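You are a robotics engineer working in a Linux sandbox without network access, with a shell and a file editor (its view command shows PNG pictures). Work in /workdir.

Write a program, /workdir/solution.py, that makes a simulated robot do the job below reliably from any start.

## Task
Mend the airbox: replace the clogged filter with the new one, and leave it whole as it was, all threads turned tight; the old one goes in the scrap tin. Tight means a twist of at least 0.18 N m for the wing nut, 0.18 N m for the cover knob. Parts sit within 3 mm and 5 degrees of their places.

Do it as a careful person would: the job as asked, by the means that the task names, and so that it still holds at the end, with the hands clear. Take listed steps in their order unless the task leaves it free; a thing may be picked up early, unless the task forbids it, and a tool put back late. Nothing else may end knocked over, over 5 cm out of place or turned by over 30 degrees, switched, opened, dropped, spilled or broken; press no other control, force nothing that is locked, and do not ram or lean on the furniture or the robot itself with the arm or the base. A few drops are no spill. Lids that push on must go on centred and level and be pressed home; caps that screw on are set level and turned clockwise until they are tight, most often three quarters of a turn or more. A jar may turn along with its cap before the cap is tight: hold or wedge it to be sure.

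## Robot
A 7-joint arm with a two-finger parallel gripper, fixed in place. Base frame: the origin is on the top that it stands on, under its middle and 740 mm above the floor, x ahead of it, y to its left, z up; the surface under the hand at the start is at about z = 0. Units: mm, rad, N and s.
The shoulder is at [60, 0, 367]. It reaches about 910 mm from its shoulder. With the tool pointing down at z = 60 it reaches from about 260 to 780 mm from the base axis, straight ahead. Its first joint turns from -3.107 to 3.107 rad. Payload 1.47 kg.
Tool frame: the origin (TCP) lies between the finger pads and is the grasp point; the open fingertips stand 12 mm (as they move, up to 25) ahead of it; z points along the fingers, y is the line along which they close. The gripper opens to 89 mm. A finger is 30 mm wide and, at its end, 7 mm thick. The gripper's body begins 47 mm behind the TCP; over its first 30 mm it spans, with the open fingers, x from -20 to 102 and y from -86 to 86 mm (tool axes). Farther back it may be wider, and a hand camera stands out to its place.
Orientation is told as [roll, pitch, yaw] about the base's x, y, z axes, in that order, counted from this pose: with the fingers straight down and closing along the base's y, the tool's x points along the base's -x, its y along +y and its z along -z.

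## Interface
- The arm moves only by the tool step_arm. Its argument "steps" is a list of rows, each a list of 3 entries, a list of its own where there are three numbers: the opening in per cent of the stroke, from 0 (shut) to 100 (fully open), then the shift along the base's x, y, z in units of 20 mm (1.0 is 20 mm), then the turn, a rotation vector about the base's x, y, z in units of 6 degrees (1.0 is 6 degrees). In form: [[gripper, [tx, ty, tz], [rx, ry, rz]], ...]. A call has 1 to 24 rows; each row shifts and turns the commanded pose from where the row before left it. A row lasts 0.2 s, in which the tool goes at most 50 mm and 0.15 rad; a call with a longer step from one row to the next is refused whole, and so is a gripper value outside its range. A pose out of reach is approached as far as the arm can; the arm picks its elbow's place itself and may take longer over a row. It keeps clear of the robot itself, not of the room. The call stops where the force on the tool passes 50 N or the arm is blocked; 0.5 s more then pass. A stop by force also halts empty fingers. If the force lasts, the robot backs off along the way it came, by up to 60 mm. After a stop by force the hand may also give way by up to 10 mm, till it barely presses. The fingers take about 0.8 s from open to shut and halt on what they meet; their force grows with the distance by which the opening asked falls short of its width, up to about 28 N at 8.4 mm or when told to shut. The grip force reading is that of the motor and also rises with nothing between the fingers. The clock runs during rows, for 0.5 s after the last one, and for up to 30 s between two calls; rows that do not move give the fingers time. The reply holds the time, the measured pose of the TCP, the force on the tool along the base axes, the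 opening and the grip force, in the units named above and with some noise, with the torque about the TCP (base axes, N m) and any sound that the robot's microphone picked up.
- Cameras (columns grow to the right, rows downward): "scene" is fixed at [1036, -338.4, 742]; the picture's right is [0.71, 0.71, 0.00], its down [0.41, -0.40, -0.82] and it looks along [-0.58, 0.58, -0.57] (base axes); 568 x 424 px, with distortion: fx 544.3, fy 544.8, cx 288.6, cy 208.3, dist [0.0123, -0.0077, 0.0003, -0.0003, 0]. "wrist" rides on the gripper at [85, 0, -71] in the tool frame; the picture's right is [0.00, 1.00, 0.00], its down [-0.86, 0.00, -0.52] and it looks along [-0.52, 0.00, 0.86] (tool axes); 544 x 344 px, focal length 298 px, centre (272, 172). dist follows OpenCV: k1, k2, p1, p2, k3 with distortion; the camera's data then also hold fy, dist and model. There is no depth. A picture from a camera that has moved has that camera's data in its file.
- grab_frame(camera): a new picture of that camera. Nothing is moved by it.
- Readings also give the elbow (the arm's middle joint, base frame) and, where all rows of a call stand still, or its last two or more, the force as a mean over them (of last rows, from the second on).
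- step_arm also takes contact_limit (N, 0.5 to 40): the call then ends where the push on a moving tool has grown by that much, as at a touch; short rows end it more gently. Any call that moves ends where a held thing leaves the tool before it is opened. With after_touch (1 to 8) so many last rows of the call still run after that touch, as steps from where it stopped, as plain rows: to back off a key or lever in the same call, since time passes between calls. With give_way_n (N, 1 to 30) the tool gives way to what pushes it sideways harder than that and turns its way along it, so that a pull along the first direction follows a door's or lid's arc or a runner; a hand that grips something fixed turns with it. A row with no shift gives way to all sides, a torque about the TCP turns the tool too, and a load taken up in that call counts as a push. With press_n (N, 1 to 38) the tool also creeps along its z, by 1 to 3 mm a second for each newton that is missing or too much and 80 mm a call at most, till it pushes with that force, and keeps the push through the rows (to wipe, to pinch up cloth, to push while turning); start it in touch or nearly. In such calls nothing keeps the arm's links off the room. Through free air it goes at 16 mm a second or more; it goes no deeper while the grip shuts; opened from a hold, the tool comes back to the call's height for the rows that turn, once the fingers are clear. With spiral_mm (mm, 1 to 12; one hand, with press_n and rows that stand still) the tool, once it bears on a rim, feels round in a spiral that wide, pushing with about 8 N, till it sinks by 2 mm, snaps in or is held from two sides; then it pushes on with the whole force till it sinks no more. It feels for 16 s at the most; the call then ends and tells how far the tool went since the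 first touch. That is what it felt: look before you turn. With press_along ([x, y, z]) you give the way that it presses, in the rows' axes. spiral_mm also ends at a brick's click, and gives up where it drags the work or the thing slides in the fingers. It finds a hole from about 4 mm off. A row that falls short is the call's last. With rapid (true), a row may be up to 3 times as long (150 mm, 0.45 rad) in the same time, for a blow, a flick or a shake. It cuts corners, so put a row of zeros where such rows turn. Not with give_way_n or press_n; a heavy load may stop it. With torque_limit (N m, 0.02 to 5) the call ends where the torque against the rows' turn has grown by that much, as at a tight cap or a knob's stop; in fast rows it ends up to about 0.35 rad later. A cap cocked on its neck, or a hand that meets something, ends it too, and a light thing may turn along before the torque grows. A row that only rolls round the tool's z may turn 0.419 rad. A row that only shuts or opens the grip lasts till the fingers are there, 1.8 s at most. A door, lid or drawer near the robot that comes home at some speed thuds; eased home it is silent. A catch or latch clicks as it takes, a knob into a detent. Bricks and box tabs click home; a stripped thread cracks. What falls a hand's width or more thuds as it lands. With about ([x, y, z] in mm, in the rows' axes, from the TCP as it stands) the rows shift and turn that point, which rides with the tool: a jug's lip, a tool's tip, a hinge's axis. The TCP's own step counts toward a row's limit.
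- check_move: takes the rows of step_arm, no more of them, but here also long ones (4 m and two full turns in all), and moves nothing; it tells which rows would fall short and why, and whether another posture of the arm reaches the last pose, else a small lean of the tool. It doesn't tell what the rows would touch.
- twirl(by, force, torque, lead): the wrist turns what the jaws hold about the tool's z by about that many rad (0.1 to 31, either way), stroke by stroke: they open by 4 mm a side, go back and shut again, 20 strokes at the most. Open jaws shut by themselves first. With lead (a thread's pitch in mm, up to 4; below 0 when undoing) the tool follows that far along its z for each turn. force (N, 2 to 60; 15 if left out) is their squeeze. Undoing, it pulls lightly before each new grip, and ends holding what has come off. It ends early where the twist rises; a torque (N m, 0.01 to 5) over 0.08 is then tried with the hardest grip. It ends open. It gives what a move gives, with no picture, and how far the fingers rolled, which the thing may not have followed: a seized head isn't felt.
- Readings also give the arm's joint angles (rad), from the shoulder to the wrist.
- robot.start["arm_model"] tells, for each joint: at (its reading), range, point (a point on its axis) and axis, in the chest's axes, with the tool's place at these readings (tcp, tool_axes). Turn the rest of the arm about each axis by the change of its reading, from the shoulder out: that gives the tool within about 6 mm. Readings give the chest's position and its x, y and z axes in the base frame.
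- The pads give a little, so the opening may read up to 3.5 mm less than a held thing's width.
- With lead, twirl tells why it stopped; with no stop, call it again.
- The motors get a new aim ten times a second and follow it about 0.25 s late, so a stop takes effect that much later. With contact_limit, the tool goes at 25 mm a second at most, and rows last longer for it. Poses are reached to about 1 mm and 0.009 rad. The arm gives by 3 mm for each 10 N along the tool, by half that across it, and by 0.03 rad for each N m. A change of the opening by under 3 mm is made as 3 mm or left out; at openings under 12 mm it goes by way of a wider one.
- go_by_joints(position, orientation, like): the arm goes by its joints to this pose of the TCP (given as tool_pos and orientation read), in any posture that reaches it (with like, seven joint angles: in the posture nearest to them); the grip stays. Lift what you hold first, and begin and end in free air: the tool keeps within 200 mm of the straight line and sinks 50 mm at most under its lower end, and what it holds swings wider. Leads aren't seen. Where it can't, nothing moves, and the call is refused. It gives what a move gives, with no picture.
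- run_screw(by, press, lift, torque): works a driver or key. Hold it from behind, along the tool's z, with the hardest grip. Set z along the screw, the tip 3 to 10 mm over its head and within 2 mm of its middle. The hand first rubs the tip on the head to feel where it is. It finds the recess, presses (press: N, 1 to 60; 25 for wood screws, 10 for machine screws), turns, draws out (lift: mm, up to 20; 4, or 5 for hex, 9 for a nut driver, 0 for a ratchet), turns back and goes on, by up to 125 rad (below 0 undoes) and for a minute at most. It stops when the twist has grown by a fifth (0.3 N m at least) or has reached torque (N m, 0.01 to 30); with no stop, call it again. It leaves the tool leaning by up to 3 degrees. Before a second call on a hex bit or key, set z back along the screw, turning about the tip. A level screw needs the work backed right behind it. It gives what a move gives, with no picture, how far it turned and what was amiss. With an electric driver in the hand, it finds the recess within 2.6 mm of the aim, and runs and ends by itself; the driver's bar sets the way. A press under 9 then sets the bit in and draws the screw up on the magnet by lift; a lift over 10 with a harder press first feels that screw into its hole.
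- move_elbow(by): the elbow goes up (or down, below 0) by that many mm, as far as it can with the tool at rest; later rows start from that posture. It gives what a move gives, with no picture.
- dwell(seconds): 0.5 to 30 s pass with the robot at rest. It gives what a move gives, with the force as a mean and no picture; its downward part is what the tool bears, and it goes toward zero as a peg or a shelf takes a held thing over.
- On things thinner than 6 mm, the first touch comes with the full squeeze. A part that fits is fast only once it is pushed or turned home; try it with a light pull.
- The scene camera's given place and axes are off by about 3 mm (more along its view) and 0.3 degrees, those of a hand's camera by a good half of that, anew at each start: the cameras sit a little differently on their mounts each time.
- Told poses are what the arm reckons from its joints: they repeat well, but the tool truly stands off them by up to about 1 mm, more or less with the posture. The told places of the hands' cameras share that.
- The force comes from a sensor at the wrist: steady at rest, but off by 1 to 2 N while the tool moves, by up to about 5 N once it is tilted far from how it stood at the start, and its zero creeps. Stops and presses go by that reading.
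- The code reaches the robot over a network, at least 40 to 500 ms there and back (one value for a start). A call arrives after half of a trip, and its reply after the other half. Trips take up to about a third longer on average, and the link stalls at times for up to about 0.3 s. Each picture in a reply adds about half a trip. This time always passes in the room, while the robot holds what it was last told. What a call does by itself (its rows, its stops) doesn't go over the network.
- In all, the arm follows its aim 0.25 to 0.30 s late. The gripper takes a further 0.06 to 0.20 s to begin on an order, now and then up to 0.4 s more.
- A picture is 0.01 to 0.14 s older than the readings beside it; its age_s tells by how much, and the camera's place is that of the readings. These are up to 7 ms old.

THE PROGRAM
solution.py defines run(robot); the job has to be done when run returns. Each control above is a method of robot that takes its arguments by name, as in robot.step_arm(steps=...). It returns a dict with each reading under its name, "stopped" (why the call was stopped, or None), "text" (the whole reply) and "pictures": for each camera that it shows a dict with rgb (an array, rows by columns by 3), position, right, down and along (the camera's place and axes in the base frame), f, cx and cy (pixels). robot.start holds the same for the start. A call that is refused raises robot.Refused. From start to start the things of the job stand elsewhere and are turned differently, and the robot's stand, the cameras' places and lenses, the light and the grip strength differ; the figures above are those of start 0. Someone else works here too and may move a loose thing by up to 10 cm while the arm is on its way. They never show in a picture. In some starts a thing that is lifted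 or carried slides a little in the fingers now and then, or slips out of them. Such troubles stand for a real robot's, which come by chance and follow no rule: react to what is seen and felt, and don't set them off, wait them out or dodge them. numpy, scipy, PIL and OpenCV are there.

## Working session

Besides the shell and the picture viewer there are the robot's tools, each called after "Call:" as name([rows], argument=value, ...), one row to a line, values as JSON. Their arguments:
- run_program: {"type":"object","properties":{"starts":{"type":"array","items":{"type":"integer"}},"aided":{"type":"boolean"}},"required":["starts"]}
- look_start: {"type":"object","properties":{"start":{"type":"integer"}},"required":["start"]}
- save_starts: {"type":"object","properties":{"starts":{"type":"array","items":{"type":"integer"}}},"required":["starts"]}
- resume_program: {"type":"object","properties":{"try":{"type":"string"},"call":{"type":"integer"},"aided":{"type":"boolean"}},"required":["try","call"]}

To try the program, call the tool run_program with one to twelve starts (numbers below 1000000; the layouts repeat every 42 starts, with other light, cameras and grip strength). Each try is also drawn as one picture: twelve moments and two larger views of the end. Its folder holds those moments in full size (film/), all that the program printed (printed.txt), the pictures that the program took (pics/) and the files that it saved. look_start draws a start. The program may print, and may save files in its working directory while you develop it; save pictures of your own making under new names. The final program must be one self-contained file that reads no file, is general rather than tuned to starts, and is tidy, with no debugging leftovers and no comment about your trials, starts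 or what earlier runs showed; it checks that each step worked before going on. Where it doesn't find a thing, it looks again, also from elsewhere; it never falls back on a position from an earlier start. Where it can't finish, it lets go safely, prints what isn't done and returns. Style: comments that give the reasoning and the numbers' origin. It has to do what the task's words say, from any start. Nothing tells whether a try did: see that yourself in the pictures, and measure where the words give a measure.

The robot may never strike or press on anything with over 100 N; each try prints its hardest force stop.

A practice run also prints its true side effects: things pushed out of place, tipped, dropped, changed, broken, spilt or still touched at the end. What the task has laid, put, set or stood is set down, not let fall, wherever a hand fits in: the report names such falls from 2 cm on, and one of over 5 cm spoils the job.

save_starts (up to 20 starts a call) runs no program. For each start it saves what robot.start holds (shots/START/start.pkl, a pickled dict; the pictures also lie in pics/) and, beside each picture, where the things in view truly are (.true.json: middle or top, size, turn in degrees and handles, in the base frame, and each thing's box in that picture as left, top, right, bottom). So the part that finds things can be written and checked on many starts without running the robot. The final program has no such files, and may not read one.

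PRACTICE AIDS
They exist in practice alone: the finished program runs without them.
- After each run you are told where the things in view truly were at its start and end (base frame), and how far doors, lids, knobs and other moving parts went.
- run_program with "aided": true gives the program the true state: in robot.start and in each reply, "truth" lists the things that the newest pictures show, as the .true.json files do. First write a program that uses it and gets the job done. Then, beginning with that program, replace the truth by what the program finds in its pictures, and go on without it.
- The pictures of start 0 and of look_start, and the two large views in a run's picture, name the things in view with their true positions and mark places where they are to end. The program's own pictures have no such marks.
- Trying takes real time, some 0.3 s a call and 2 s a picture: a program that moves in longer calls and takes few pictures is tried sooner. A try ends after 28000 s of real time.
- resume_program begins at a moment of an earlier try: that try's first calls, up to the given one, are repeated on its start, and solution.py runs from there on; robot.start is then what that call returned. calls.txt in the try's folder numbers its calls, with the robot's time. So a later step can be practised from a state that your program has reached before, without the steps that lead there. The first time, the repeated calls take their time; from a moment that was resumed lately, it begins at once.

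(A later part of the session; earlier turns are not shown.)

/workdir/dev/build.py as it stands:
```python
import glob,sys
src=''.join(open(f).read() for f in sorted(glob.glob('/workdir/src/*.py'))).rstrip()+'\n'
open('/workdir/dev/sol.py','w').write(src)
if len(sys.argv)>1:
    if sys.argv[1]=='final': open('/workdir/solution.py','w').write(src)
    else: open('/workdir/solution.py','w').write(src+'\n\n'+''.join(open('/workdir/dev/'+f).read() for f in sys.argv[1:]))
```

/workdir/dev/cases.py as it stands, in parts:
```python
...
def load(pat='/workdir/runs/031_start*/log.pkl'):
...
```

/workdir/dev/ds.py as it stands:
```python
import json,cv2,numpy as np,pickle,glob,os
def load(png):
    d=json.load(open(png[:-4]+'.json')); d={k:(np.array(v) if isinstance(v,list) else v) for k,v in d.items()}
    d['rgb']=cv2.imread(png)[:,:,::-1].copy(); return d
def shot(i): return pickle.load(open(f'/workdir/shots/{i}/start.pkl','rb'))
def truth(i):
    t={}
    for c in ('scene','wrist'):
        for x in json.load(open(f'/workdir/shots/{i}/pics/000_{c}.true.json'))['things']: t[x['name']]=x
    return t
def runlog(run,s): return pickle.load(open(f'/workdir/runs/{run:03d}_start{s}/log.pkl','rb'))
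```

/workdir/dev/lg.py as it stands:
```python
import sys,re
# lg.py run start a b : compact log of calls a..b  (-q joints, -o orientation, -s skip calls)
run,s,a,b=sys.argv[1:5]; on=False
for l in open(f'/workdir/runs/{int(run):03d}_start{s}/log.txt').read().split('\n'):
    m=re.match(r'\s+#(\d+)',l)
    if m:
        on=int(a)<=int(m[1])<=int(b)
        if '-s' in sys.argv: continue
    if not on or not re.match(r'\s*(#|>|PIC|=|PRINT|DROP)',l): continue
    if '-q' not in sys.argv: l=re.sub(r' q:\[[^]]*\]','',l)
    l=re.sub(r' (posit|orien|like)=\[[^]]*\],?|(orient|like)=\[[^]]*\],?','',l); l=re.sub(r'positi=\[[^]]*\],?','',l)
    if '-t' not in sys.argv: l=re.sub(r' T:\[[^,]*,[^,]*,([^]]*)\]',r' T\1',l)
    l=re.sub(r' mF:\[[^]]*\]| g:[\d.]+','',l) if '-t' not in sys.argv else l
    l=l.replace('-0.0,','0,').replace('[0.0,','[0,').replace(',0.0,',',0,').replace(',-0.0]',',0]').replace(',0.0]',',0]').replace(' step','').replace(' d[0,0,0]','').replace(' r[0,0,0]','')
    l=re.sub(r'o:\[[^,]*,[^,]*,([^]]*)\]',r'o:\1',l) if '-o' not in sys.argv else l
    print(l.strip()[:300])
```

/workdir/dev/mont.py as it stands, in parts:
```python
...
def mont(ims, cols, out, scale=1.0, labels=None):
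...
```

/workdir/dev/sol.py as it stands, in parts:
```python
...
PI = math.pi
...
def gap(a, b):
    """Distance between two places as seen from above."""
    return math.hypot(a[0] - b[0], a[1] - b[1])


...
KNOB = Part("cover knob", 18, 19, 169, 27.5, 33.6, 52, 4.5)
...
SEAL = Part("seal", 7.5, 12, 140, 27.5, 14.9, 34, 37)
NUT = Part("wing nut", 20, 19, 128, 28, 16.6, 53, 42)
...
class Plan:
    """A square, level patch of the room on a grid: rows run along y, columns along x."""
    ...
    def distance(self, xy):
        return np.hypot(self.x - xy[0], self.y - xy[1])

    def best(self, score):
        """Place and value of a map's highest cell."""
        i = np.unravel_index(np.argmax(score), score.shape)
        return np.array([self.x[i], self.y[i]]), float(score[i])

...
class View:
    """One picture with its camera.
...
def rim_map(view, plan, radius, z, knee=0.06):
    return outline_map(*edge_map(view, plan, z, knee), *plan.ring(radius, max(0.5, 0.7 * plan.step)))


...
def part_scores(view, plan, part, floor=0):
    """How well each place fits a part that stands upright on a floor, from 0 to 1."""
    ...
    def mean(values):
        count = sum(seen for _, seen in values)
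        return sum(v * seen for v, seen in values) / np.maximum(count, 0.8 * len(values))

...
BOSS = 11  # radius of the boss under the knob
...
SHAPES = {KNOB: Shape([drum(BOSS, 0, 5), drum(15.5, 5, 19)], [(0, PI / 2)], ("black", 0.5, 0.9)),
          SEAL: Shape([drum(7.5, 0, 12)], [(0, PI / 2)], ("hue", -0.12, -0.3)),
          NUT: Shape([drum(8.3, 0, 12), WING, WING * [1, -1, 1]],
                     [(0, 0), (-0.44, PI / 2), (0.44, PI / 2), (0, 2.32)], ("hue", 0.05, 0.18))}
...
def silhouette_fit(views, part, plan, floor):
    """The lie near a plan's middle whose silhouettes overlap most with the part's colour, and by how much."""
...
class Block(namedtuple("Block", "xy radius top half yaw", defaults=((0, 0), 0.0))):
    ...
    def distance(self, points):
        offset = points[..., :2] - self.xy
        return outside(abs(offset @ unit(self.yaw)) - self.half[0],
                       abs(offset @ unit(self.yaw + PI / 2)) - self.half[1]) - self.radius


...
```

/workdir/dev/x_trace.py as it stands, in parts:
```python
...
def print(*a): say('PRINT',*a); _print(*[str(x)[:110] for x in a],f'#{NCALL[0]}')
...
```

Call:
run_program(starts=[3,4,5,8,9,10,13,14,15,16,17,18], aided=true)

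```text
start 3: the program ran to its end; ended at 1406 s after 949 calls; force stops 0; side effects: none; picture: runs/032_start3/film.png
truly, at the start (base frame, mm): new filter middle [325.0, 261.0, 23.0], turned -137.0 degrees; airbox cover middle [480.0, 290.0, 117.0], turned 0.0 degrees; cover knob middle [480.0, 290.0, 178.0], turned 0.0 degrees; air scrap top [715.0, 303.0, 4.0], turned -8.0 degrees
truly, at the end (base frame, mm): airbox cover middle [480.0, 290.0, 117.0], turned 0.0 degrees; cover knob middle [480.0, 290.0, 178.0], turned -142.0 degrees; clogged filter middle [726.0, 320.0, 27.0], turned 0.0 degrees; air scrap top [722.0, 316.0, 4.0], turned -12.0 degrees; leaflet middle [649.0, 538.0, 133.0], turned -4.0 degrees; scrap tin middle [722.0, 316.0, 14.0], turned -12.0 degrees
Trying again with the cover knob: let fall. #89
Trying again with the seal: let fall. #169
Trying again with the wing nut: let fall. #359
Trying again with the wing nut: let fall. #539
Trying again with the seal: let fall. #751
The airbox is mended, and the clogged filter is in the tin. #947

start 4: the program ran to its end; ended at 1491 s after 984 calls; force stops 0; side effects: none; picture: runs/032_start4/film.png
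truly, at the start (base frame, mm): new filter middle [250.0, 249.0, 23.0], turned 149.0 degrees; airbox cover middle [430.0, 240.0, 117.0], turned 0.0 degrees; cover knob middle [430.0, 240.0, 178.0], turned 0.0 degrees; air scrap top [637.0, 239.0, 4.0], turned -22.0 degrees
truly, at the end (base frame, mm): airbox cover middle [431.0, 241.0, 117.0], turned 0.0 degrees; cover knob middle [430.0, 240.0, 178.0], turned 131.0 degrees; clogged filter middle [647.0, 242.0, 27.0], turned 13.0 degrees; air scrap top [637.0, 239.0, 4.0], turned -22.0 degrees; leaflet middle [452.0, 472.0, 133.0], turned 1.0 degrees; scrap tin middle [637.0, 239.0, 14.0], turned -22.0 degrees
Trying again with the cover knob: let fall. #89
Trying again with the seal: let fall. #212
Trying again with the wing nut: let fall. #355
Trying again with the clogged filter: the clogged filter cannot be set down. #437
Trying again with the wing nut: let fall. #574
Trying again with the seal: let fall. #783
The airbox is mended, and the clogged filter is in the tin. #983

start 5: the program ran to its end; ended at 1805 s after 1230 calls; force stops 1, the hardest at 56 N; side effects: none; picture: runs/032_start5/film.png
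truly, at the start (base frame, mm): new filter middle [275.0, 377.0, 23.0], turned -6.0 degrees; airbox cover middle [430.0, 290.0, 117.0], turned 0.0 degrees; cover knob middle [430.0, 290.0, 178.0], turned 0.0 degrees; air scrap top [530.0, 159.0, 4.0], turned 16.0 degrees; scrap tin middle [530.0, 159.0, 14.0], turned 16.0 degrees
truly, at the end (base frame, mm): airbox cover middle [431.0, 290.0, 117.0], turned 0.0 degrees; cover knob middle [430.0, 290.0, 178.0], turned -153.0 degrees; clogged filter middle [528.0, 159.0, 27.0], turned 1.0 degrees; air scrap top [530.0, 159.0, 4.0], turned 16.0 degrees; scrap tin middle [530.0, 159.0, 14.0], turned 16.0 degrees; leaflet middle [587.0, 568.0, 133.0], turned 3.0 degrees
Trying again with the cover knob: let fall. #88
Trying again with the cover knob: it slipped out of the fingers. #209
Trying again with the seal: let fall. #296
Trying again with the wing nut: let fall. #438
Trying again with the wing nut: it slipped out of the fingers. #486
Trying again with the wing nut: it slipped out of the fingers. #534
Trying again with the wing nut: let fall. #709
Trying again with the seal: let fall. #956
Trying again with the cover knob: it slipped out of the fingers. #1129
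The airbox is mended, and the clogged filter is in the tin. #1224

start 8: the program ran to its end; ended at 1446 s after 992 calls; force stops 0; side effects: none; picture: runs/032_start8/film.png
truly, at the start (base frame, mm): new filter middle [306.0, 186.0, 23.0], turned 4.0 degrees; airbox cover middle [480.0, 240.0, 117.0], turned 0.0 degrees; cover knob middle [480.0, 240.0, 178.0], turned 0.0 degrees; air scrap top [653.0, 231.0, 4.0], turned -9.0 degrees
truly, at the end (base frame, mm): airbox cover middle [481.0, 241.0, 117.0], turned 0.0 degrees; cover knob middle [480.0, 240.0, 178.0], turned -165.0 degrees; clogged filter middle [651.0, 229.0, 27.0], turned 1.0 degrees; air scrap top [653.0, 231.0, 4.0], turned -9.0 degrees; leaflet middle [545.0, 445.0, 133.0], turned 4.0 degrees; scrap tin middle [653.0, 231.0, 14.0], turned -9.0 degrees
Trying again with the cover knob: let fall. #88
Trying again with the seal: let fall. #248
Trying again with the wing nut: let fall. #390
Trying again with the wing nut: let fall. #573
Trying again with the seal: let fall. #798
The airbox is mended, and the clogged filter is in the tin. #991

start 9: the program ran to its end; ended at 639 s after 477 calls; force stops 0; side effects: none; picture: runs/032_start9/film.png
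truly, at the start (base frame, mm): new filter middle [262.0, 260.0, 23.0], turned -122.0 degrees; airbox cover middle [430.0, 290.0, 117.0], turned 0.0 degrees; cover knob middle [430.0, 290.0, 178.0], turned 0.0 degrees; air scrap top [664.0, 269.0, 4.0], turned -37.0 degrees
truly, at the end (base frame, mm): new filter middle [262.0, 260.0, 23.0], turned -122.0 degrees; filter lid middle [430.0, 290.0, 117.0], turned 0.0 degrees; stud seal middle [378.0, 463.0, 6.0], turned 132.0 degrees; airbox cover middle [381.0, 110.0, 51.0], turned 0.0 degrees; wing nut middle [430.0, 290.0, 138.0], turned 0.0 degrees; cover knob middle [510.0, 132.0, 10.0], turned -37.0 degrees; clogged filter middle [430.0, 290.0, 89.0], turned 0.0 degrees; air scrap top [664.0, 269.0, 4.0], turned -37.0 degrees; leaflet middle [513.0, 571.0, 133.0], turned -2.0 degrees
Trying again with the cover knob: let fall. #87
Trying again with the seal: let fall. #282
Trying again with the seal: something is in the hand's way. #315
Trying again with the seal: something is in the hand's way. #348
Trying again with the seal: something is in the hand's way. #380
Trying again with the seal: something is in the hand's way. #412
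Trying again with the seal: something is in the hand's way. #444
Giving up: something is in the hand's way. Not done: take off the seal, take off the wing nut, take off the fi #476

start 10: the program ran to its end; ended at 1618 s after 1024 calls; force stops 0; side effects: none; picture: runs/032_start10/film.png
truly, at the start (base frame, mm): new filter middle [28.0, 355.0, 23.0], turned -115.0 degrees; airbox cover middle [99.0, 509.0, 117.0], turned 45.0 degrees; cover knob middle [99.0, 509.0, 178.0], turned 45.0 degrees; air scrap top [277.0, 637.0, 4.0], turned 44.0 degrees; leaflet middle [44.0, 808.0, 133.0], turned 47.0 degrees
truly, at the end (base frame, mm): airbox cover middle [100.0, 508.0, 117.0], turned 60.0 degrees; cover knob middle [99.0, 509.0, 178.0], turned -37.0 degrees; clogged filter middle [282.0, 645.0, 27.0], turned 44.0 degrees; air scrap top [277.0, 637.0, 4.0], turned 44.0 degrees; scrap tin middle [277.0, 637.0, 14.0], turned 44.0 degrees; leaflet middle [44.0, 808.0, 133.0], turned 47.0 degrees
Trying again with the cover knob: let fall. #88
Trying again with the seal: let fall. #282
Trying again with the wing nut: let fall. #428
Trying again with the wing nut: let fall. #611
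Trying again with the seal: let fall. #811
The airbox is mended, and the clogged filter is in the tin. #1023

start 13: the program ran to its end; ended at 1410 s after 950 calls; force stops 0; side effects: ohv rocker1 was pushed out of place; picture: runs/032_start13/film.png
truly, at the start (base frame, mm): new filter middle [269.0, 189.0, 23.0], turned 109.0 degrees; airbox cover middle [430.0, 290.0, 117.0], turned 0.0 degrees; cover knob middle [430.0, 290.0, 178.0], turned 0.0 degrees; air scrap top [617.0, 279.0, 4.0], turned 6.0 degrees; leaflet middle [502.0, 523.0, 133.0], turned -9.0 degrees; scrap tin middle [617.0, 279.0, 14.0], turned 6.0 degrees
truly, at the end (base frame, mm): new filter middle [430.0, 291.0, 89.0], turned 162.0 degrees; filter lid middle [430.0, 290.0, 117.0], turned 0.0 degrees; stud seal middle [580.0, 131.0, 6.0], turned 12.0 degrees; airbox cover middle [411.0, 90.0, 51.0], turned 0.0 degrees; cover knob middle [268.0, 353.0, 10.0], turned 87.0 degrees; clogged filter middle [615.0, 279.0, 27.0], turned 0.0 degrees; rocker arm middle [179.0, 384.0, 7.0], turned 60.0 degrees; vent plug middle [-5.0, 258.0, 9.0], turned 0.0 degrees; leaflet middle [502.0, 523.0, 133.0], turned -9.0 degrees; flange nut middle [-10.0, 200.0, 6.0], turned 0.0 degrees; oil seal middle [-60.0, 258.0, 4.0], turned 0.0 degrees; gear cover middle [-100.0, 345.0, 23.0], turned 0.0 degrees; flange nut middle [-65.0, 200.0, 6.0], turned 0.0 degrees
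Trying again with the cover knob: let fall. #94
Trying again with the seal: let fall. #175
Trying again with the wing nut: let fall. #317
Trying again with the wing nut: let fall. #496
Trying again with the wing nut: the wing nut was missed. #518
Trying again with the wing nut: the wing nut cannot be set down. #617
Trying again with the wing nut: it slipped out of the fingers. #672
Trying again with the wing nut: the wing nut cannot be set down. #784
Trying again with the wing nut: it slipped out of the fingers. #892
Giving up: the wing nut cannot be set down. Not done: put on the wing nut, put on the seal, put on the cover,  #938

start 14: the program ran to its end; ended at 1380 s after 1078 calls; force stops 1, the hardest at 50 N; side effects: ohv rocker1 was pushed out of place; picture: runs/032_start14/film.png
truly, at the start (base frame, mm): new filter middle [187.0, 255.0, 23.0], turned -98.0 degrees; airbox cover middle [380.0, 290.0, 117.0], turned 0.0 degrees; cover knob middle [380.0, 290.0, 178.0], turned 0.0 degrees; air scrap top [629.0, 290.0, 4.0], turned -1.0 degrees
truly, at the end (base frame, mm): new filter middle [380.0, 291.0, 89.0], turned 157.0 degrees; filter lid middle [381.0, 290.0, 117.0], turned -15.0 degrees; stud seal middle [561.0, 129.0, 6.0], turned -32.0 degrees; airbox cover middle [380.0, 101.0, 51.0], turned 0.0 degrees; wing nut middle [552.0, -16.0, 10.0], turned -162.0 degrees; cover knob middle [499.0, 161.0, 10.0], turned -60.0 degrees; clogged filter middle [637.0, 294.0, 27.0], turned -1.0 degrees; air scrap top [629.0, 290.0, 4.0], turned -1.0 degrees; rocker arm middle [566.0, 41.0, 7.0], turned -25.0 degrees; scrap tin middle [629.0, 290.0, 14.0], turned -1.0 degrees
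Trying again with the cover knob: let fall. #93
Trying again with the seal: let fall. #264
Trying again with the wing nut: let fall. #421
Trying again with the wing nut: let fall. #621
Trying again with the wing nut: it slipped out of the fingers. #799
Trying again with the wing nut: it slipped out of the fingers. #837
Trying again with the wing nut: it slipped out of the fingers. #873
Trying again with the wing nut: the fingers do not pass over the wing nut. #992
Trying again with the wing nut: the fingers do not pass over the wing nut. #1033
Giving up: the fingers do not pass over the wing nut. Not done: put on the wing nut, put on the seal, put on t #1074

start 15: the program ran to its end; ended at 1522 s after 1106 calls; force stops 0; side effects: none; picture: runs/032_start15/film.png
truly, at the start (base frame, mm): new filter middle [248.0, 366.0, 23.0], turned 88.0 degrees; airbox cover middle [241.0, 580.0, 117.0], turned 45.0 degrees; cover knob middle [241.0, 580.0, 178.0], turned 45.0 degrees; air scrap top [449.0, 584.0, 4.0], turned 32.0 degrees
truly, at the end (base frame, mm): airbox cover middle [240.0, 580.0, 117.0], turned 60.0 degrees; cover knob middle [241.0, 580.0, 178.0], turned 178.0 degrees; clogged filter middle [463.0, 592.0, 27.0], turned 27.0 degrees; air scrap top [455.0, 586.0, 4.0], turned 31.0 degrees; leaflet middle [145.0, 834.0, 133.0], turned 50.0 degrees; scrap tin middle [455.0, 586.0, 14.0], turned 31.0 degrees
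Trying again with the cover knob: let fall. #91
Trying again with the seal: let fall. #259
Trying again with the wing nut: let fall. #440
Trying again with the wing nut: let fall. #619
Trying again with the seal: the seal has been moved. #822
Trying again with the seal: let fall. #900
The airbox is mended, and the clogged filter is in the tin. #1105

start 16: the program ran to its end; ended at 1636 s after 983 calls; force stops 0; side effects: none; picture: runs/032_start16/film.png
truly, at the start (base frame, mm): new filter middle [248.0, 241.0, 23.0], turned 20.0 degrees; airbox cover middle [430.0, 290.0, 117.0], turned 0.0 degrees; cover knob middle [430.0, 290.0, 178.0], turned 0.0 degrees; air scrap top [611.0, 258.0, 4.0], turned 1.0 degrees
truly, at the end (base frame, mm): airbox cover middle [431.0, 290.0, 117.0], turned 1.0 degrees; cover knob middle [430.0, 290.0, 178.0], turned -88.0 degrees; clogged filter middle [610.0, 257.0, 27.0], turned 1.0 degrees; air scrap top [611.0, 258.0, 4.0], turned 1.0 degrees; scrap tin middle [611.0, 258.0, 14.0], turned 1.0 degrees; leaflet middle [620.0, 517.0, 133.0], turned -3.0 degrees
Trying again with the cover knob: let fall. #87
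Trying again with the cover: it slipped out of the fingers. #215
Trying again with the seal: let fall. #260
Trying again with the wing nut: let fall. #402
Trying again with the wing nut: let fall. #586
Trying again with the seal: let fall. #796
The airbox is mended, and the clogged filter is in the tin. #981

start 17: the program ran to its end; ended at 1340 s after 905 calls; force stops 0; side effects: none; picture: runs/032_start17/film.png
truly, at the start (base frame, mm): new filter middle [333.0, 183.0, 23.0], turned 1.0 degrees; airbox cover middle [480.0, 290.0, 117.0], turned 0.0 degrees; cover knob middle [480.0, 290.0, 178.0], turned 0.0 degrees; air scrap top [683.0, 276.0, 4.0], turned 26.0 degrees
truly, at the end (base frame, mm): airbox cover middle [480.0, 289.0, 117.0], turned 0.0 degrees; cover knob middle [480.0, 290.0, 178.0], turned -131.0 degrees; clogged filter middle [679.0, 280.0, 27.0], turned -1.0 degrees; air scrap top [683.0, 276.0, 4.0], turned 26.0 degrees; leaflet middle [524.0, 503.0, 133.0], turned 1.0 degrees; scrap tin middle [683.0, 276.0, 14.0], turned 26.0 degrees
Trying again with the cover knob: let fall. #88
Trying again with the seal: let fall. #171
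Trying again with the wing nut: let fall. #310
Trying again with the wing nut: let fall. #496
Trying again with the seal: let fall. #731
The airbox is mended, and the clogged filter is in the tin. #904

start 18: the program ran to its end; ended at 574 s after 372 calls; force stops 0; side effects: none; picture: runs/032_start18/film.png
truly, at the start (base frame, mm): new filter middle [186.0, -423.0, 23.0], turned 39.0 degrees; airbox cover middle [290.0, -530.0, 117.0], turned -90.0 degrees; cover knob middle [290.0, -530.0, 178.0], turned -90.0 degrees; air scrap top [255.0, -741.0, 4.0], turned -112.0 degrees; leaflet middle [521.0, -552.0, 133.0], turned -95.0 degrees; gear cover middle [345.0, 0.0, 23.0], turned -90.0 degrees
truly, at the end (base frame, mm): new filter middle [186.0, -423.0, 23.0], turned 39.0 degrees; airbox cover middle [289.0, -528.0, 121.0], turned -93.0 degrees; cover knob middle [196.0, -538.0, 10.0], turned -112.0 degrees; air scrap top [255.0, -741.0, 4.0], turned -112.0 degrees; scrap tin middle [255.0, -741.0, 14.0], turned -112.0 degrees; leaflet middle [521.0, -552.0, 133.0], turned -95.0 degrees; rocker arm middle [98.0, -830.0, 7.0], turned -102.0 degrees
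Trying again with the cover knob: let fall. #89
Trying again with the cover knob: it slipped out of the fingers. #212
Trying again with the cover knob: something is in the hand's way. #248
Trying again with the cover knob: something is in the hand's way. #279
Trying again with the cover knob: something is in the hand's way. #309
Trying again with the cover knob: something is in the hand's way. #340
Giving up: something is in the hand's way. Not done: take off the cover knob, take off the cover, take off the #370
```

```bash
cd /workdir && for s in 13 14 9 18 5; do echo == $s; grep "^LIE\|^DROP\|^PRINT" runs/032_start$s/log.txt | sed 's/PRINT Trying again with the//; s/\.0//g' | cut -c1-150 | awk -v s=$s '(s==13||s==14)&&!/nut/{next} s==9&&!/seal/{next} {print}' | head -32; done
```

```text
== 13
 wing nut: let fall.
DROP wing nut hand [199, 370, 125] fall 97 r 243 -> [199, 371, 10] tilt 0 moved 1 #321
LIE wing nut [198, 372] 0 -> ([197, 372], 0, 0) true ([199, 371, 10], 0) #347
LIE wing nut [198, 371] 0 -> ([198, 372], 0, 0) true ([200, 371, 10], 0) #476
 wing nut: let fall.
DROP wing nut hand [428, 293, 213] fall 185 r 2 -> [406, 399, 9] tilt 90 moved 109 #500
 wing nut: the wing nut was missed.
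LIE wing nut [718, 93] 0 -> ([728, 99], 0, 0) true [] #557
LIE wing nut [211, 364] 0 -> ([213, 366], 133, 50) true [] #594
 wing nut: the wing nut cannot be set down.
LIE wing nut [195, 374] 0 -> ([177, 385], 0, 0) true [] #650
 wing nut: it slipped out of the fingers.
DROP wing nut hand [429, 290, 164] fall 136 r 1 -> unseen #676
LIE wing nut [191, 384] 0 -> ([190, 390], 133, 30) true [] #729
LIE wing nut [210, 359] 0 -> ([212, 361], 133, 40) true [] #762
 wing nut: the wing nut cannot be set down.
LIE wing nut [198, 372] 0 -> ([198, 375], 133, 50) true [] #818
LIE wing nut [196, 373] 0 -> ([198, 375], 133, 50) true [] #852
LIE wing nut [195, 374] 0 -> ([196, 376], 133, 60) true [] #886
 wing nut: it slipped out of the fingers.
DROP wing nut hand [197, 379, 39] fall 11 r 248 -> unseen #896
LIE wing nut [190, 387] 0 -> ([185, 392], 133, 70) true [] #921
PRINT Giving up: the wing nut cannot be set down. Not done: put on the wing nut, put on the seal, put on the cover, put on the cover knob.
== 14
 wing nut: let fall.
DROP wing nut hand [539, 61, 136] fall 108 r 280 -> [589, 67, 10] tilt 180 moved 50 #425
LIE wing nut [588, 68] 0 -> ([583, 67], 0, 0) true ([589, 67, 10], 180) #451
LIE wing nut [669, 88] 0 -> ([679, 102], 0, 0) true ([546, 62, 10], 180) #598
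 wing nut: let fall.
DROP wing nut hand [353, 320, 168] fall 140 r 40 -> [546, 62, 10] tilt 180 moved 323 #625
LIE wing nut [372, 297] 114.6 -> None true ([546, 62, 10], 180) #649
LIE wing nut [300, 337] 0 -> None true ([546, 62, 10], 180) #681
LIE wing nut [370, 291] 172.5 -> None true ([546, 62, 10], 180) #699
LIE wing nut [361, 314] 114.6 -> ([352, 322], 0, 0) true ([546, 62, 10], 180) #718
LIE wing nut [509, 55] 0 -> ([512, 55], 133, 290) true ([543, 62, 10], 180) #757
LIE wing nut [502, 56] 0 -> ([499, 57], 133, 100) true ([556, 67, 10], 180) #789
 wing nut: it slipped out of the fingers.
DROP wing nut hand [520, 35, 225] fall 197 r 291 -> [552, 80, 9] tilt 90 moved 55 #803
LIE wing nut [556, 10] 0 -> ([555, 3], 133, 330) true ([552, 80, 9], 90) #830
 wing nut: it slipped out of the fingers.
DROP wing nut hand [562, 4, 79] fall 51 r 340 -> [552, 80, 9] tilt 90 moved 77 #841
LIE wing nut [552, 4] 0 -> ([558, 9], 133, 320) true ([552, 80, 9], 90) #866
 wing nut: it slipped out of the fingers.
DROP wing nut hand [567, 7, 63] fall 35 r 341 -> [552, 80, 9] tilt 90 moved 75 #877
LIE wing nut [556, 9] 0 -> ([561, 13], 133, 320) true ([552, 80, 9], 90) #902
LIE wing nut [544, 82] 0 -> ([550, 81], 90, 290) true ([552, 80, 9], 90) #936
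LIE wing nut [551, -14] 0 -> ([551, -15], 0, 0) true ([552, -16, 10], 0) #975
 wing nut: the fingers do not pass over the wing nut.
LIE wing nut [551, -14] 0 -> ([551, -15], 0, 0) true ([552, -16, 10], 0) #1016
 wing nut: the fingers do not pass over the wing nut.
LIE wing nut [551, -14] 0 -> ([551, -15], 0, 0) true ([552, -16, 10], 0) #1057
PRINT Giving up: the fingers do not pass over the wing nut. Not done: put on the wing nut, put on the seal, put on the cover, put on the cover knob.
== 9
 seal: let fall.
DROP seal hand [269, 390, 88] fall 61 r 189 -> [378, 463, 6] tilt 180 moved 131 #286
LIE seal [377, 464] 0 -> ([377, 463], 0, 0) true ([378, 463, 6], 180) #310
 seal: something is in the hand's way.
LIE seal [377, 463] 0 -> ([377, 463], 0, 0) true ([378, 463, 6], 180) #338
 seal: something is in the hand's way.
LIE seal [377, 463] 0 -> ([377, 464], 0, 0) true ([378, 463, 6], 180) #370
 seal: something is in the hand's way.
LIE seal [377, 463] 0 -> ([377, 463], 0, 0) true ([378, 463, 6], 180) #402
 seal: something is in the hand's way.
LIE seal [377, 463] 0 -> ([377, 464], 0, 0) true ([378, 463, 6], 180) #434
 seal: something is in the hand's way.
LIE seal [377, 463] 0 -> ([377, 463], 0, 0) true ([378, 463, 6], 180) #466
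PRINT Giving up: something is in the hand's way. Not done: take off the seal, take off the wing nut, take off the filter lid, put the clogged filter i
== 18
 cover knob: let fall.
DROP cover knob hand [121, -561, 95] fall 68 r 172 -> [77, -509, 10] tilt 180 moved 68 #93
LIE cover knob [77, -513] 0 -> ([76, -511], 180, 0) true ([77, -509, 10], 180) #118
LIE cover knob [-22, -499] 0 -> ([-20, -500], 90, 300) true ([-19, -500, 17], 90) #163
LIE cover knob [-7, -524] 0 -> ([-7, -523], 0, 0) true ([-8, -522, 10], 0) #200
 cover knob: it slipped out of the fingers.
DROP cover knob hand [120, -561, 82] fall 54 r 173 -> [196, -538, 10] tilt 180 moved 79 #216
LIE cover knob [195, -540] 0 -> ([197, -540], 0, 0) true ([196, -538, 10], 180) #240
 cover knob: something is in the hand's way.
LIE cover knob [195, -541] 0 -> ([197, -539], 0, 0) true ([196, -538, 10], 180) #271
 cover knob: something is in the hand's way.
LIE cover knob [196, -541] 0 -> ([197, -540], 0, 0) true ([196, -538, 10], 180) #301
 cover knob: something is in the hand's way.
LIE cover knob [195, -541] 0 -> ([197, -540], 0, 0) true ([196, -538, 10], 180) #332
 cover knob: something is in the hand's way.
LIE cover knob [197, -542] 0 -> ([197, -539], 0, 0) true ([196, -538, 10], 180) #362
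PRINT Giving up: something is in the hand's way. Not done: take off the cover knob, take off the cover, take off the seal, take off the wing nut, take
== 5
 cover knob: let fall.
DROP cover knob hand [599, 353, 135] fall 108 r 180 -> [567, 304, 10] tilt 180 moved 58 #92
LIE cover knob [565, 307] 0 -> ([566, 307], 180, 0) true ([567, 304, 10], 180) #118
LIE cover knob [626, 405] 0 -> ([623, 406], 90, 100) true ([625, 404, 17], 90) #161
LIE cover knob [588, 357] 0 -> ([591, 356], 90, 0) true ([594, 353, 17], 90) #202
 cover knob: it slipped out of the fingers.
DROP cover knob hand [599, 357, 226] fall 198 r 182 -> [608, 360, 10] tilt 0 moved 9 #213
LIE cover knob [606, 359] 0 -> ([606, 363], 0, 0) true ([608, 360, 10], 0) #244
 seal: let fall.
DROP seal hand [630, 272, 86] fall 59 r 201 -> [672, 256, 6] tilt 0 moved 45 #300
LIE seal [671, 258] 0 -> ([671, 258], 0, 0) true ([672, 256, 6], 0) #327
 wing nut: let fall.
DROP wing nut hand [670, 332, 80] fall 52 r 244 -> [670, 331, 10] tilt 0 moved 1 #442
LIE wing nut [668, 333] 0 -> ([669, 333], 0, 0) true ([670, 331, 10], 0) #468
 wing nut: it slipped out of the fingers.
DROP wing nut hand [669, 332, 82] fall 54 r 243 -> [667, 331, 10] tilt 0 moved 2 #490
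LIE wing nut [666, 334] 0 -> ([666, 334], 0, 0) true ([667, 331, 10], 0) #518
 wing nut: it slipped out of the fingers.
DROP wing nut hand [669, 332, 128] fall 100 r 243 -> [669, 330, 10] tilt 0 moved 2 #538
LIE wing nut [668, 333] 0 -> ([669, 333], 0, 0) true ([669, 330, 10], 0) #564
LIE wing nut [669, 332] 0 -> ([669, 333], 0, 0) true ([670, 330, 10], 0) #689
 wing nut: let fall.
DROP wing nut hand [428, 294, 213] fall 185 r 2 -> [430, 290, 145] tilt 0 moved 4 #713
LIE wing nut [687, 337] 0 -> ([687, 338], 0, 0) true ([688, 336, 10], 0) #767
LIE wing nut [676, 334] 0 -> ([676, 333], 0, 0) true ([678, 331, 10], 0) #809
LIE seal [629, 272] 0 -> ([628, 273], 0, 0) true ([630, 270, 6], 0) #941
 seal: let fall.
DROP seal hand [429, 294, 213] fall 185 r 2 -> [431, 293, 181] tilt 33 moved 2 #960
LIE seal [625, 268] 0 -> ([625, 268], 90, 50) true ([626, 265, 7], 90) #1013
LIE seal [730, 190] 0 -> ([731, 190], 0, 0) true ([732, 188, 6], 180) #1057
LIE cover knob [599, 352] 0 -> ([599, 353], 0, 0) true ([601, 351, 10], 0) #1118
 cover knob: it slipped out of the fingers.
```

```bash
cd /workdir && python3 dev/lg.py 32 9 308 316 -o | cut -c1-200; echo; python3 dev/lg.py 32 18 236 249 -o | cut -c1-200;  grep -n "PIC" runs/032_start18/log.txt | sed -n 28,36p | cut -c1-80; grep -n "PIC" runs/032_start9/log.txt | sed -n 38,46p | cut -c1-80
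```

```text
#308 412 n1 g100 d[-0.1,0.1,0.1]  p:[377.0,464.6,240.6] o:[-0.004,0,2.109] F:[0.3,0.2,0] T0.01 w:88.9
#309 412 n1 g100  p:[377.2,464.3,240.2] o:[-0.004,0,2.109] T0.01 w:88.9
PIC 35 sight/stand_up/search_fallen/look_closely new filter:[262, 260, 23]y-122t0 filter lid:[430, 290, 117]y0t0 stud seal:[378, 463, 6]y132t180 airbox cover:[381, 110, 51]y0t0 wing nut:[430, 290, 138
= part_scores ('seal', 1.0, [376.0, 463.0])
= part_scores ('seal', 1.0, [377.0, 463.0])
= part_scores ('seal', 1.0, [376.0, 463.0])
>>>>> turn_over seal #310
#311 414 n7 g100 d[0.1,-3.5,-0.2] r[0.33,0.09,-0.54]  p:[377.7,460.3,240.1] o:[0.007,-0.353,1.571] F:[0.3,-0.2,-0.4] T0.02 w:88.9
#312 416 n1 g67  p:[376.9,460.7,240.4] o:[0.007,-0.353,1.571] T0.02 w:60.0
#313 421 n24 g67 d[0,0,-117.0] contac=4 p:[377.7,461.2,122.6] o:[0.007,-0.353,1.571] F:[0.3,0,-0.4] T0.02 w:60.0
#314 424 n13 g67 d[0,0,-63.4] contac=4 p:[377.7,461.9,72.0] o:[0.002,-0.345,1.571] F:[-0.3,0.1,-0.1] T-0.05 w:60.0 stopped in row 13:TOUCH
#315 426 n4 g67 d[-0.1,0.2,168.0]  p:[376.9,459.7,239.9] o:[0.002,-0.349,1.571] F:[0.5,0,-0.7] T0.03 w:60.0
PRINT Trying again with the seal: something is in the hand's way.
> take_off seal #315
>> pick_up seal #315
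>>> sight seal #315
>>>> stand_up seal #315
#316 427 n3 g67 d[0.1,2.8,0] r[-0.35,0,0]  p:[377.8,463.5,239.7] o:[0,0,1.571] F:[0.3,0,-0.2] T0.01 w:60.0

#236 372 n1 g100 d[-0.9,-0.5,0.4]  p:[195.4,-540.0,239.9] o:[0.005,0.002,-2.464] F:[0.1,-0.4,-0.1] T0.0 w:88.7
#237 373 n1 g100  p:[195.4,-540.0,239.9] o:[0.005,0.002,-2.464] T0.01 w:88.7
#238 374 n1 g100 d[-0.1,0.1,0]  p:[195.4,-540.0,239.9] o:[0.005,0.002,-2.464] F:[0,-0.3,-0.3] T0.01 w:88.7
#239 375 n1 g100  p:[195.4,-540.0,239.9] o:[0.005,0.002,-2.464] T0.0 w:88.7
PIC 29 sight/stand_up/search_fallen/look_closely new filter:[186, -423, 23]y39t0 airbox cover:[290, -530, 117]y-90t0 cover knob:[196, -538, 10]y-112t180
= part_scores ('cover knob', 0.78, [196.0, -540.0])
= part_scores ('cover knob', 1.0, [197.0, -540.0])
= part_scores ('cover knob', 0.0, [135.0, -600.0])
>>>>> turn_over cover knob #240
#241 378 n8 g100 d[0,-0.3,0] r[-0.02,0.08,-0.82]  p:[194.6,-539.9,240.0] o:[0,-0.091,2.993] F:[0.1,-0.5,-0.5] T-0.01 w:88.7
#242 381 n8 g100 d[0.1,-0.4,0] r[0.04,0.07,-0.82]  p:[195.2,-540.0,240.3] o:[0.002,-0.175,2.173] F:[-0.2,-0.8,-0.2] T-0.01 w:88.7
#243 383 n8 g100 d[-0.1,-0.4,-0.1] r[0.08,0.02,-0.82]  p:[195.4,-540.4,240.4] o:[0,-0.26,1.342] F:[-0.1,-0.6,0.1] T0.0 w:88.7
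#244 385 go_b   p:[195.3,-540.3,240.1] o:[0,-0.262,1.346] F:[-0.2,-0.8,-0.1] T0.0 w:88.7
#245 387 n8 g100 d[-0.3,-0.7,-0.1] r[0.07,-0.05,-0.82]  p:[194.8,-541.2,240.5] o:[0.002,-0.347,0.517] F:[0.6,-0.1,0.5] T0.03 w:88.7
#246 389 n1 g67  p:[194.7,-541.2,240.7] o:[0.002,-0.347,0.517] T0.05 w:60.1
#247 394 n24 g67 d[0,0,-117.1] contac=4 p:[194.6,-541.2,133.1] o:[0.003,-0.345,0.515] F:[-1.8,-1.3,-1.3] T-0.04 w:60.1 stopped in row 24:TOUCH
#248 396 n3 g67 d[0.1,0.1,106.9]  p:[195.4,-541.0,241.3] o:[0,-0.347,0.518] F:[0.3,-0.4,-0.1] T0.04 w:60.1
PRINT Trying again with the cover knob: something is in the hand's way.
> take_off cover knob #248
>> pick_up cover knob #248
>>> sight cover knob #248
>>>> stand_up cover knob #248
#249 397 n3 g67 d[2.0,1.2,-0.4] r[-0.17,0.3,0]  p:[197.5,-539.8,240.1] o:[-0.002,0,0.516] F:[0.2,-0.2,-0.4] T0.02 w:60.1
322:   PIC 31 sight/stand_up/search_fallen/look_closely new filter:[186, -423, 2
328:   PIC 32 sight/stand_up/search_fallen/look_closely new filter:[186, -423, 2
335:   PIC 33 sight/stand_up/search_fallen/look_closely new filter:[186, -423, 2
357:   PIC 34 sight/stand_up/search_fallen/viewpoints/look_at new filter:[186, -
364:   PIC 35 sight/stand_up/search_fallen/look_closely new filter:[186, -423, 2
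370:   PIC 36 sight/stand_up/search_fallen/look_closely new filter:[186, -423, 2
377:   PIC 37 sight/stand_up/search_fallen/look_closely new filter:[186, -423, 2
399:   PIC 38 sight/stand_up/search_fallen/viewpoints/look_at new filter:[186, -
407:   PIC 39 sight/stand_up/search_fallen/look_closely new filter:[186, -423, 2
449:   PIC 41 sight/stand_up/search_fallen/look_closely new filter:[262, 260, 23
455:   PIC 42 sight/stand_up/search_fallen/look_closely new filter:[262, 260, 23
462:   PIC 43 sight/stand_up/search_fallen/look_closely new filter:[262, 260, 23
486:   PIC 44 sight/stand_up/search_fallen/viewpoints/look_at new filter:[262, 2
493:   PIC 45 sight/stand_up/search_fallen/look_closely new filter:[262, 260, 23
499:   PIC 46 sight/stand_up/search_fallen/look_closely new filter:[262, 260, 23
506:   PIC 47 sight/stand_up/search_fallen/look_closely new filter:[262, 260, 23
530:   PIC 48 sight/stand_up/search_fallen/viewpoints/look_at new filter:[262, 2
537:   PIC 49 sight/stand_up/search_fallen/look_closely new filter:[262, 260, 23
```

```bash
cd /workdir && ls runs/032_start9/film | head -20; cat dev/t_room.py; python3 - <<'EOF'
import sys; sys.path.insert(0,'/workdir/dev')
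from ds import *; from mont import mont
L=runlog(32,9); M=runlog(32,18)
ims=[L[33]['pic']['rgb'][:,:,::-1],L[35]['pic']['rgb'][:,:,::-1],cv2.imread(sorted(glob.glob('/workdir/runs/032_start9/film/*'))[9]),M[27]['pic']['rgb'][:,:,::-1],M[29]['pic']['rgb'][:,:,::-1],cv2.imread(sorted(glob.glob('/workdir/runs/032_start18/film/*'))[9])]
mont([cv2.resize(i,(544,int(544*i.shape[0]/i.shape[1]))) for i in ims],3,'/tmp/a.png',0.8)
EOF
```

```text
00_0s.png
01_39s.png
02_62s.png
03_97s.png
04_139s.png
05_164s.png
06_226s.png
07_280s.png
08_388s.png
09_510s.png
10_566s.png
11_639s.png
import pickle,sys,glob,re,time,cv2,numpy as np
import sol; from sol import *
import os
def rooms():
    if os.path.exists('/tmp/rooms.pkl'): D=pickle.load(open('/tmp/rooms.pkl','rb'))
    else:
        D={}
        for f in sorted(glob.glob('/workdir/runs/02[78]_start*/log.pkl')):
            L=pickle.load(open(f,'rb')); T=open(f.replace('.pkl','.txt')).read(); s=int(re.search(r'start(\d+)',f)[1])
            hi=[e for e in L if 'survey/look_round' in e['tag'] and e['tcp'][2]>350][-4:]; c=eval(re.findall(r'= calibrate (\(.*\))',T)[-1]); e=dict(axis=np.array(c[0]),mount=np.array(c[1]),wood=[e for e in L if e.get('wood') is not None][-1]['wood'])
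            nf=eval(re.findall(r"= part_scores \('new filter', [\d.]+, (\[.*?\])",T[:T.find('> take_off')])[0]) 
            tr={x['name']:x for k in L[:12] for x in k['truth']}
            D[s]=(hi,e['mount'],e['wood'],e['axis'],tr)
        pickle.dump(D,open('/tmp/rooms.pkl','wb'))
    for s,(hi,mount,wood,axis,tr) in sorted(D.items()):
        views=[View(e['pic'],mount,(e['tcp'],e['axes'],e['width']),wood) for e in hi]; t=tr['air scrap']
        yield s,Room(axis,views,{'airbox':Block(axis,78,188),'tin':Block(np.array(t['top'][:2]),0,28,(75,75),np.radians(t['yaw'])),'new filter':Block(np.array(tr['new filter']['centre'][:2]),58,46)})
def draw(room,extra=()):
    P=room.plan.points(0); im=np.full(P.shape[:2]+(3,),200,np.uint8)
    im[room.unknown[0][0]<0]=130; im[room.unknown[1][0]<0]=70
    for n,b in room.blocks.items(): im[b.distance(P)<2]={'cover knob':(0,0,0),'seal':(0,0,255),'wing nut':(0,200,255),'airbox':(255,0,0)}.get(n,(60,120,60))
    px=lambda p:tuple(np.round((p[:2]-room.plan.centre)/4+room.plan.n).astype(int).tolist())
    for a,b in extra: cv2.line(im,px(a),px(b),(255,0,255),2)
    return im[::-1].copy()
if __name__=='__main__':
    from mont import mont
    ims=[];lab=[]
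    for s,room in rooms():
        ex=[];res=''
        for q in STACK:
            try: room.reserve(q)
            except Trouble as e: print(s,e); break
            if room.got<30: res+=f'({q.name[-3:]}{room.got:.0f})'
            if q in (KNOB,NUT):
                t=time.time()
                try: p=room.room_to_tip(q); ex+=[(p.tcp,p.tcp-247*p.axes[:,2])]; res+='+'
                except Trouble as e: res+='-'
        print(s,[round(gap(room.blocks[q.name].xy,room.axis)) for q in STACK if q.name in room.blocks],res,end=' | ')
        ims.append(draw(room,ex)); lab.append(s)
    mont(ims,7,'/tmp/a.png',0.8,lab)
```

View /tmp/a.png

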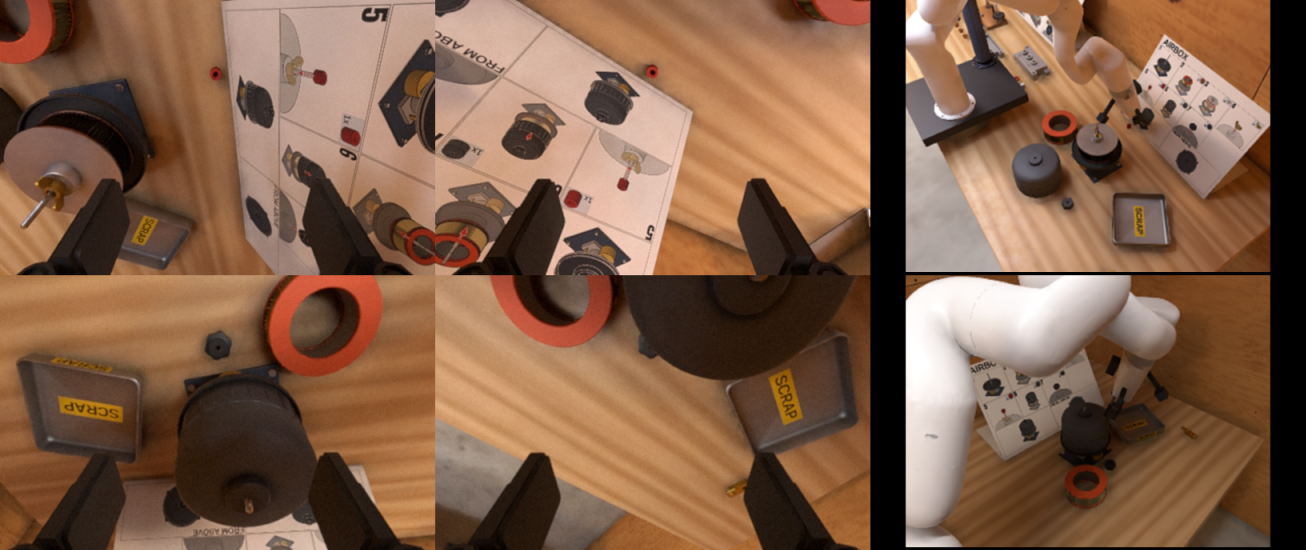

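```bash
cd /workdir
python3 dev/build.py >/dev/null; cd dev && cat > t_lie2.py <<'EOF'
from cases import *
import sol
TN={'cover knob':KNOB,'stud seal':SEAL,'wing nut':NUT}
def events(pat='/workdir/runs/032_start*/log.pkl'):
    for f in sorted(glob.glob(pat)):
        L=pickle.load(open(f,'rb')); T=open(f.replace('.pkl','.txt')).read().split('\n'); last=None
        for l in T:
            if l.startswith('   PIC'): last=int(l.split()[1])
            if l.startswith('LIE'):
                import re
                m=re.match(r'LIE (.*?) (\[.*?\]) ([\d.]+) -> (.*) true (.*) #',l); P={p.name:p for p in SHAPES}[m[1]]; xy=np.array(eval(m[2])); fl=float(m[3])
                t=[x for e in L[last-2:last+1] for x in e['truth'] if TN.get(x['name']) is P and gap(x['centre'],xy)<22 and abs(x['centre'][2]-fl)<25]
                V=[View(e['pic'],e['mount'],(e['tcp'],e['axes'],e['width']),e['wood']) for e in L[last-2:last+1]]
                yield f.split('/')[-2][9:]+'/'+str(last),P,xy,fl,t and t[0],V
if __name__=='__main__':
    out=collections.defaultdict(list)
    for k,P,xy,fl,t,V in events():
        if sys.argv[1] not in P.name: continue
        plan=Plan(xy,60,1); S=[part_scores(v,plan,P,fl)*(plan.distance(xy)<25) for v in V]; place,u=plan.best(np.mean(S,axis=0)); s=f"{k} u{100*u:.0f}"+(f' z{fl:.0f}' if fl else '')
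        if P is KNOB: s+=' b'+','.join(f"{100*rim_map(v,plan,BOSS,19)[plan.distance(place)<2].max():.0f}" for v in V)
        sh=SHAPES[P]; rests=sh.rests+[(0,PI)]*(P is NUT and (0,PI) not in sh.rests); per=[]
        for tl in sorted({r[1] for r in rests}):
            SHAPES[P]=sh._replace(rests=[r for r in rests if r[1]==tl]); per.append(silhouette_fit(V,P,plan,fl)[0])
        SHAPES[P]=sh; out[t['tilt'] if t else -1].append(s+' f'+'/'.join(f'{100*p:.0f}' for p in per))
    for k in sorted(out): print('TILT',k,' | '.join(out[k]))
EOF
(python3 t_lie2.py knob > /tmp/1.txt & python3 t_lie2.py nut > /tmp/2.txt & python3 t_lie2.py seal > /tmp/3.txt; wait); cat /tmp/1.txt /tmp/2.txt /tmp/3.txt
```

```text
TILT -1 10/18 u0 b-3,-1,-2 f0
TILT 0 10/29 u100 b13,12,9 f87 | 10/98 u95 b17,24,17 f65 | 13/14 u100 b4,13,12 f85 | 14/22 u100 b5,10,11 f86 | 15/22 u100 b18,18,7 f85 | 15/105 u100 b18,10,12 f86 | 16/22 u100 b11,12,11 f88 | 16/94 u95 b24,14,14 f81 | 17/14 u100 b9,18,23 f86 | 17/83 u100 b11,7,23 f85 | 18/22 u100 b23,16,17 f86 | 3/14 u100 b26,21,8 f78 | 3/86 u98 b20,7,8 f81 | 4/18 u100 b14,14,20 f86 | 4/89 u100 b7,14,20 f89 | 5/28 u100 b10,18,20 f70 | 5/116 u100 b11,22,8 f72 | 5/123 u100 b11,18,7 f72 | 8/22 u100 b10,11,23 f87 | 8/93 u100 b9,13,18 f84 | 9/26 u100 b15,10,17 f84
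TILT 90 10/25 u30 b-11,26,2 f81 | 14/18 u15 b28,9,11 f83 | 15/18 u26 b28,22,21 f79 | 16/18 u8 b18,2,6 f86 | 18/18 u5 b-5,17,56 f82 | 4/14 u5 b0,59,-14 f85 | 5/18 u28 b7,-1,44 f85 | 5/22 u28 b-4,11,42 f73 | 8/18 u10 b14,34,20 f83 | 9/22 u10 b20,11,24 f82
TILT 180 10/14 u100 b73,79,71 f80 | 14/14 u100 b59,66,62 f74 | 15/14 u100 b65,53,69 f86 | 16/14 u96 b64,65,61 f84 | 18/14 u100 b62,69,66 f82 | 18/29 u58 b48,50,20 f71 | 18/33 u66 b48,49,17 f70 | 18/37 u65 b49,49,17 f70 | 18/41 u61 b49,49,15 f70 | 18/45 u66 b51,50,18 f70 | 5/14 u100 b66,50,59 f83 | 8/14 u100 b61,59,63 f87 | 9/14 u100 b71,71,72 f83 | 9/18 u100 b76,71,74 f77
TILT -1 13/58 u39 f62/64/65/62 | 13/62 u30 f65/67/68/66 | 13/66 u31 f66/67/68/66 | 13/76 u19 f64/66/66/63 | 13/80 u26 f62/61/64/62 | 13/84 u24 f62/62/65/62 | 13/88 u24 f63/62/65/62 | 13/92 u26 f62/61/64/62 | 13/98 u21 f66/67/67/66 | 14/52 u37 f64/66/66/62 | 14/60 u0 z115 f55/60/58/59 | 14/67 u0 f11/12/11/11 | 14/70 u2 z172 f29/28/32/28 | 14/73 u43 z115 f55/59/57/59 | 14/77 u5 f63/66/68/64 | 14/81 u9 f64/66/67/65 | 14/87 u15 f66/66/66/65 | 14/93 u19 f64/65/66/63 | 14/99 u21 f65/66/66/63 | 17/52 u0 f11/16/15/11 | 8/60 u0 f13/14/14/12
TILT 0 10/47 u100 f73/58/62/62 | 10/59 u100 f73/58/62/62 | 10/69 u100 f72/58/61/62 | 13/32 u99 f77/62/64/65 | 13/44 u100 f81/64/65/67 | 14/107 u97 f67/54/58/59 | 14/113 u95 f69/55/59/61 | 14/119 u89 f69/56/59/61 | 15/44 u98 f81/64/67/69 | 15/56 u91 f80/64/67/69 | 15/64 u99 z115 f61/53/54/57 | 15/68 u100 f81/66/67/70 | 16/44 u100 f76/63/66/67 | 16/56 u99 f74/60/64/65 | 16/64 u92 z115 f61/53/53/58 | 16/68 u99 f74/63/66/67 | 17/32 u100 f77/66/68/70 | 17/44 u100 f77/62/67/69 | 17/59 u100 f79/67/69/70 | 3/36 u98 f81/65/68/70 | 3/48 u98 f82/65/69/70 | 3/56 u83 z115 f62/53/53/57 | 3/60 u100 f82/67/69/71 | 4/36 u89 f77/63/66/67 | 4/51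 u88 f75/62/65/66 | 4/59 u89 z115 f68/57/58/63 | 4/63 u92 f77/63/66/68 | 5/46 u100 f78/62/67/68 | 5/54 u100 f77/62/66/68 | 5/62 u100 f76/62/66/68 | 5/74 u100 f76/61/65/67 | 5/84 u100 f77/63/66/68 | 5/88 u100 f77/62/66/68 | 8/40 u92 f74/61/64/66 | 8/52 u91 f72/59/62/64 | 8/67 u93 f75/61/66/67
TILT 12 8/63 u93 z115 f55/47/47/51
TILT 14 17/55 u92 z115 f59/52/51/56
TILT 90 14/103 u0 f66/78/71/65
TILT 180 14/40 u33 f72/71/74/86
TILT -1 10/84 u0 f19
TILT 0 14/31 u100 f92 | 16/35 u100 f91 | 16/76 u100 f92 | 16/83 u100 z115 f91 | 16/87 u100 f91 | 17/23 u100 f90 | 17/67 u100 f90 | 17/76 u100 f90 | 3/23 u97 f84 | 3/27 u100 f91 | 3/68 u100 f92 | 3/75 u100 z115 f91 | 3/79 u100 f92 | 4/27 u100 f90 | 4/71 u100 f91 | 4/78 u100 z115 f91 | 4/82 u100 f91 | 5/37 u100 f91 | 5/96 u100 f91 | 8/31 u100 f91 | 8/75 u100 f91 | 8/82 u100 z115 f91 | 8/86 u100 f91
TILT 90 15/31 u0 f92 | 5/105 u3 f95
TILT 180 10/38 u100 f91 | 10/77 u100 f91 | 10/87 u100 z115 f90 | 10/91 u100 f91 | 13/23 u100 f91 | 15/35 u100 f91 | 15/76 u67 f70 | 15/81 u100 f89 | 15/85 u100 f91 | 15/94 u100 f90 | 15/98 u100 f91 | 5/109 u100 f91 | 9/35 u100 f90 | 9/39 u100 f90 | 9/43 u100 f90 | 9/47 u100 f90 | 9/51 u100 f90 | 9/55 u100 f90
```

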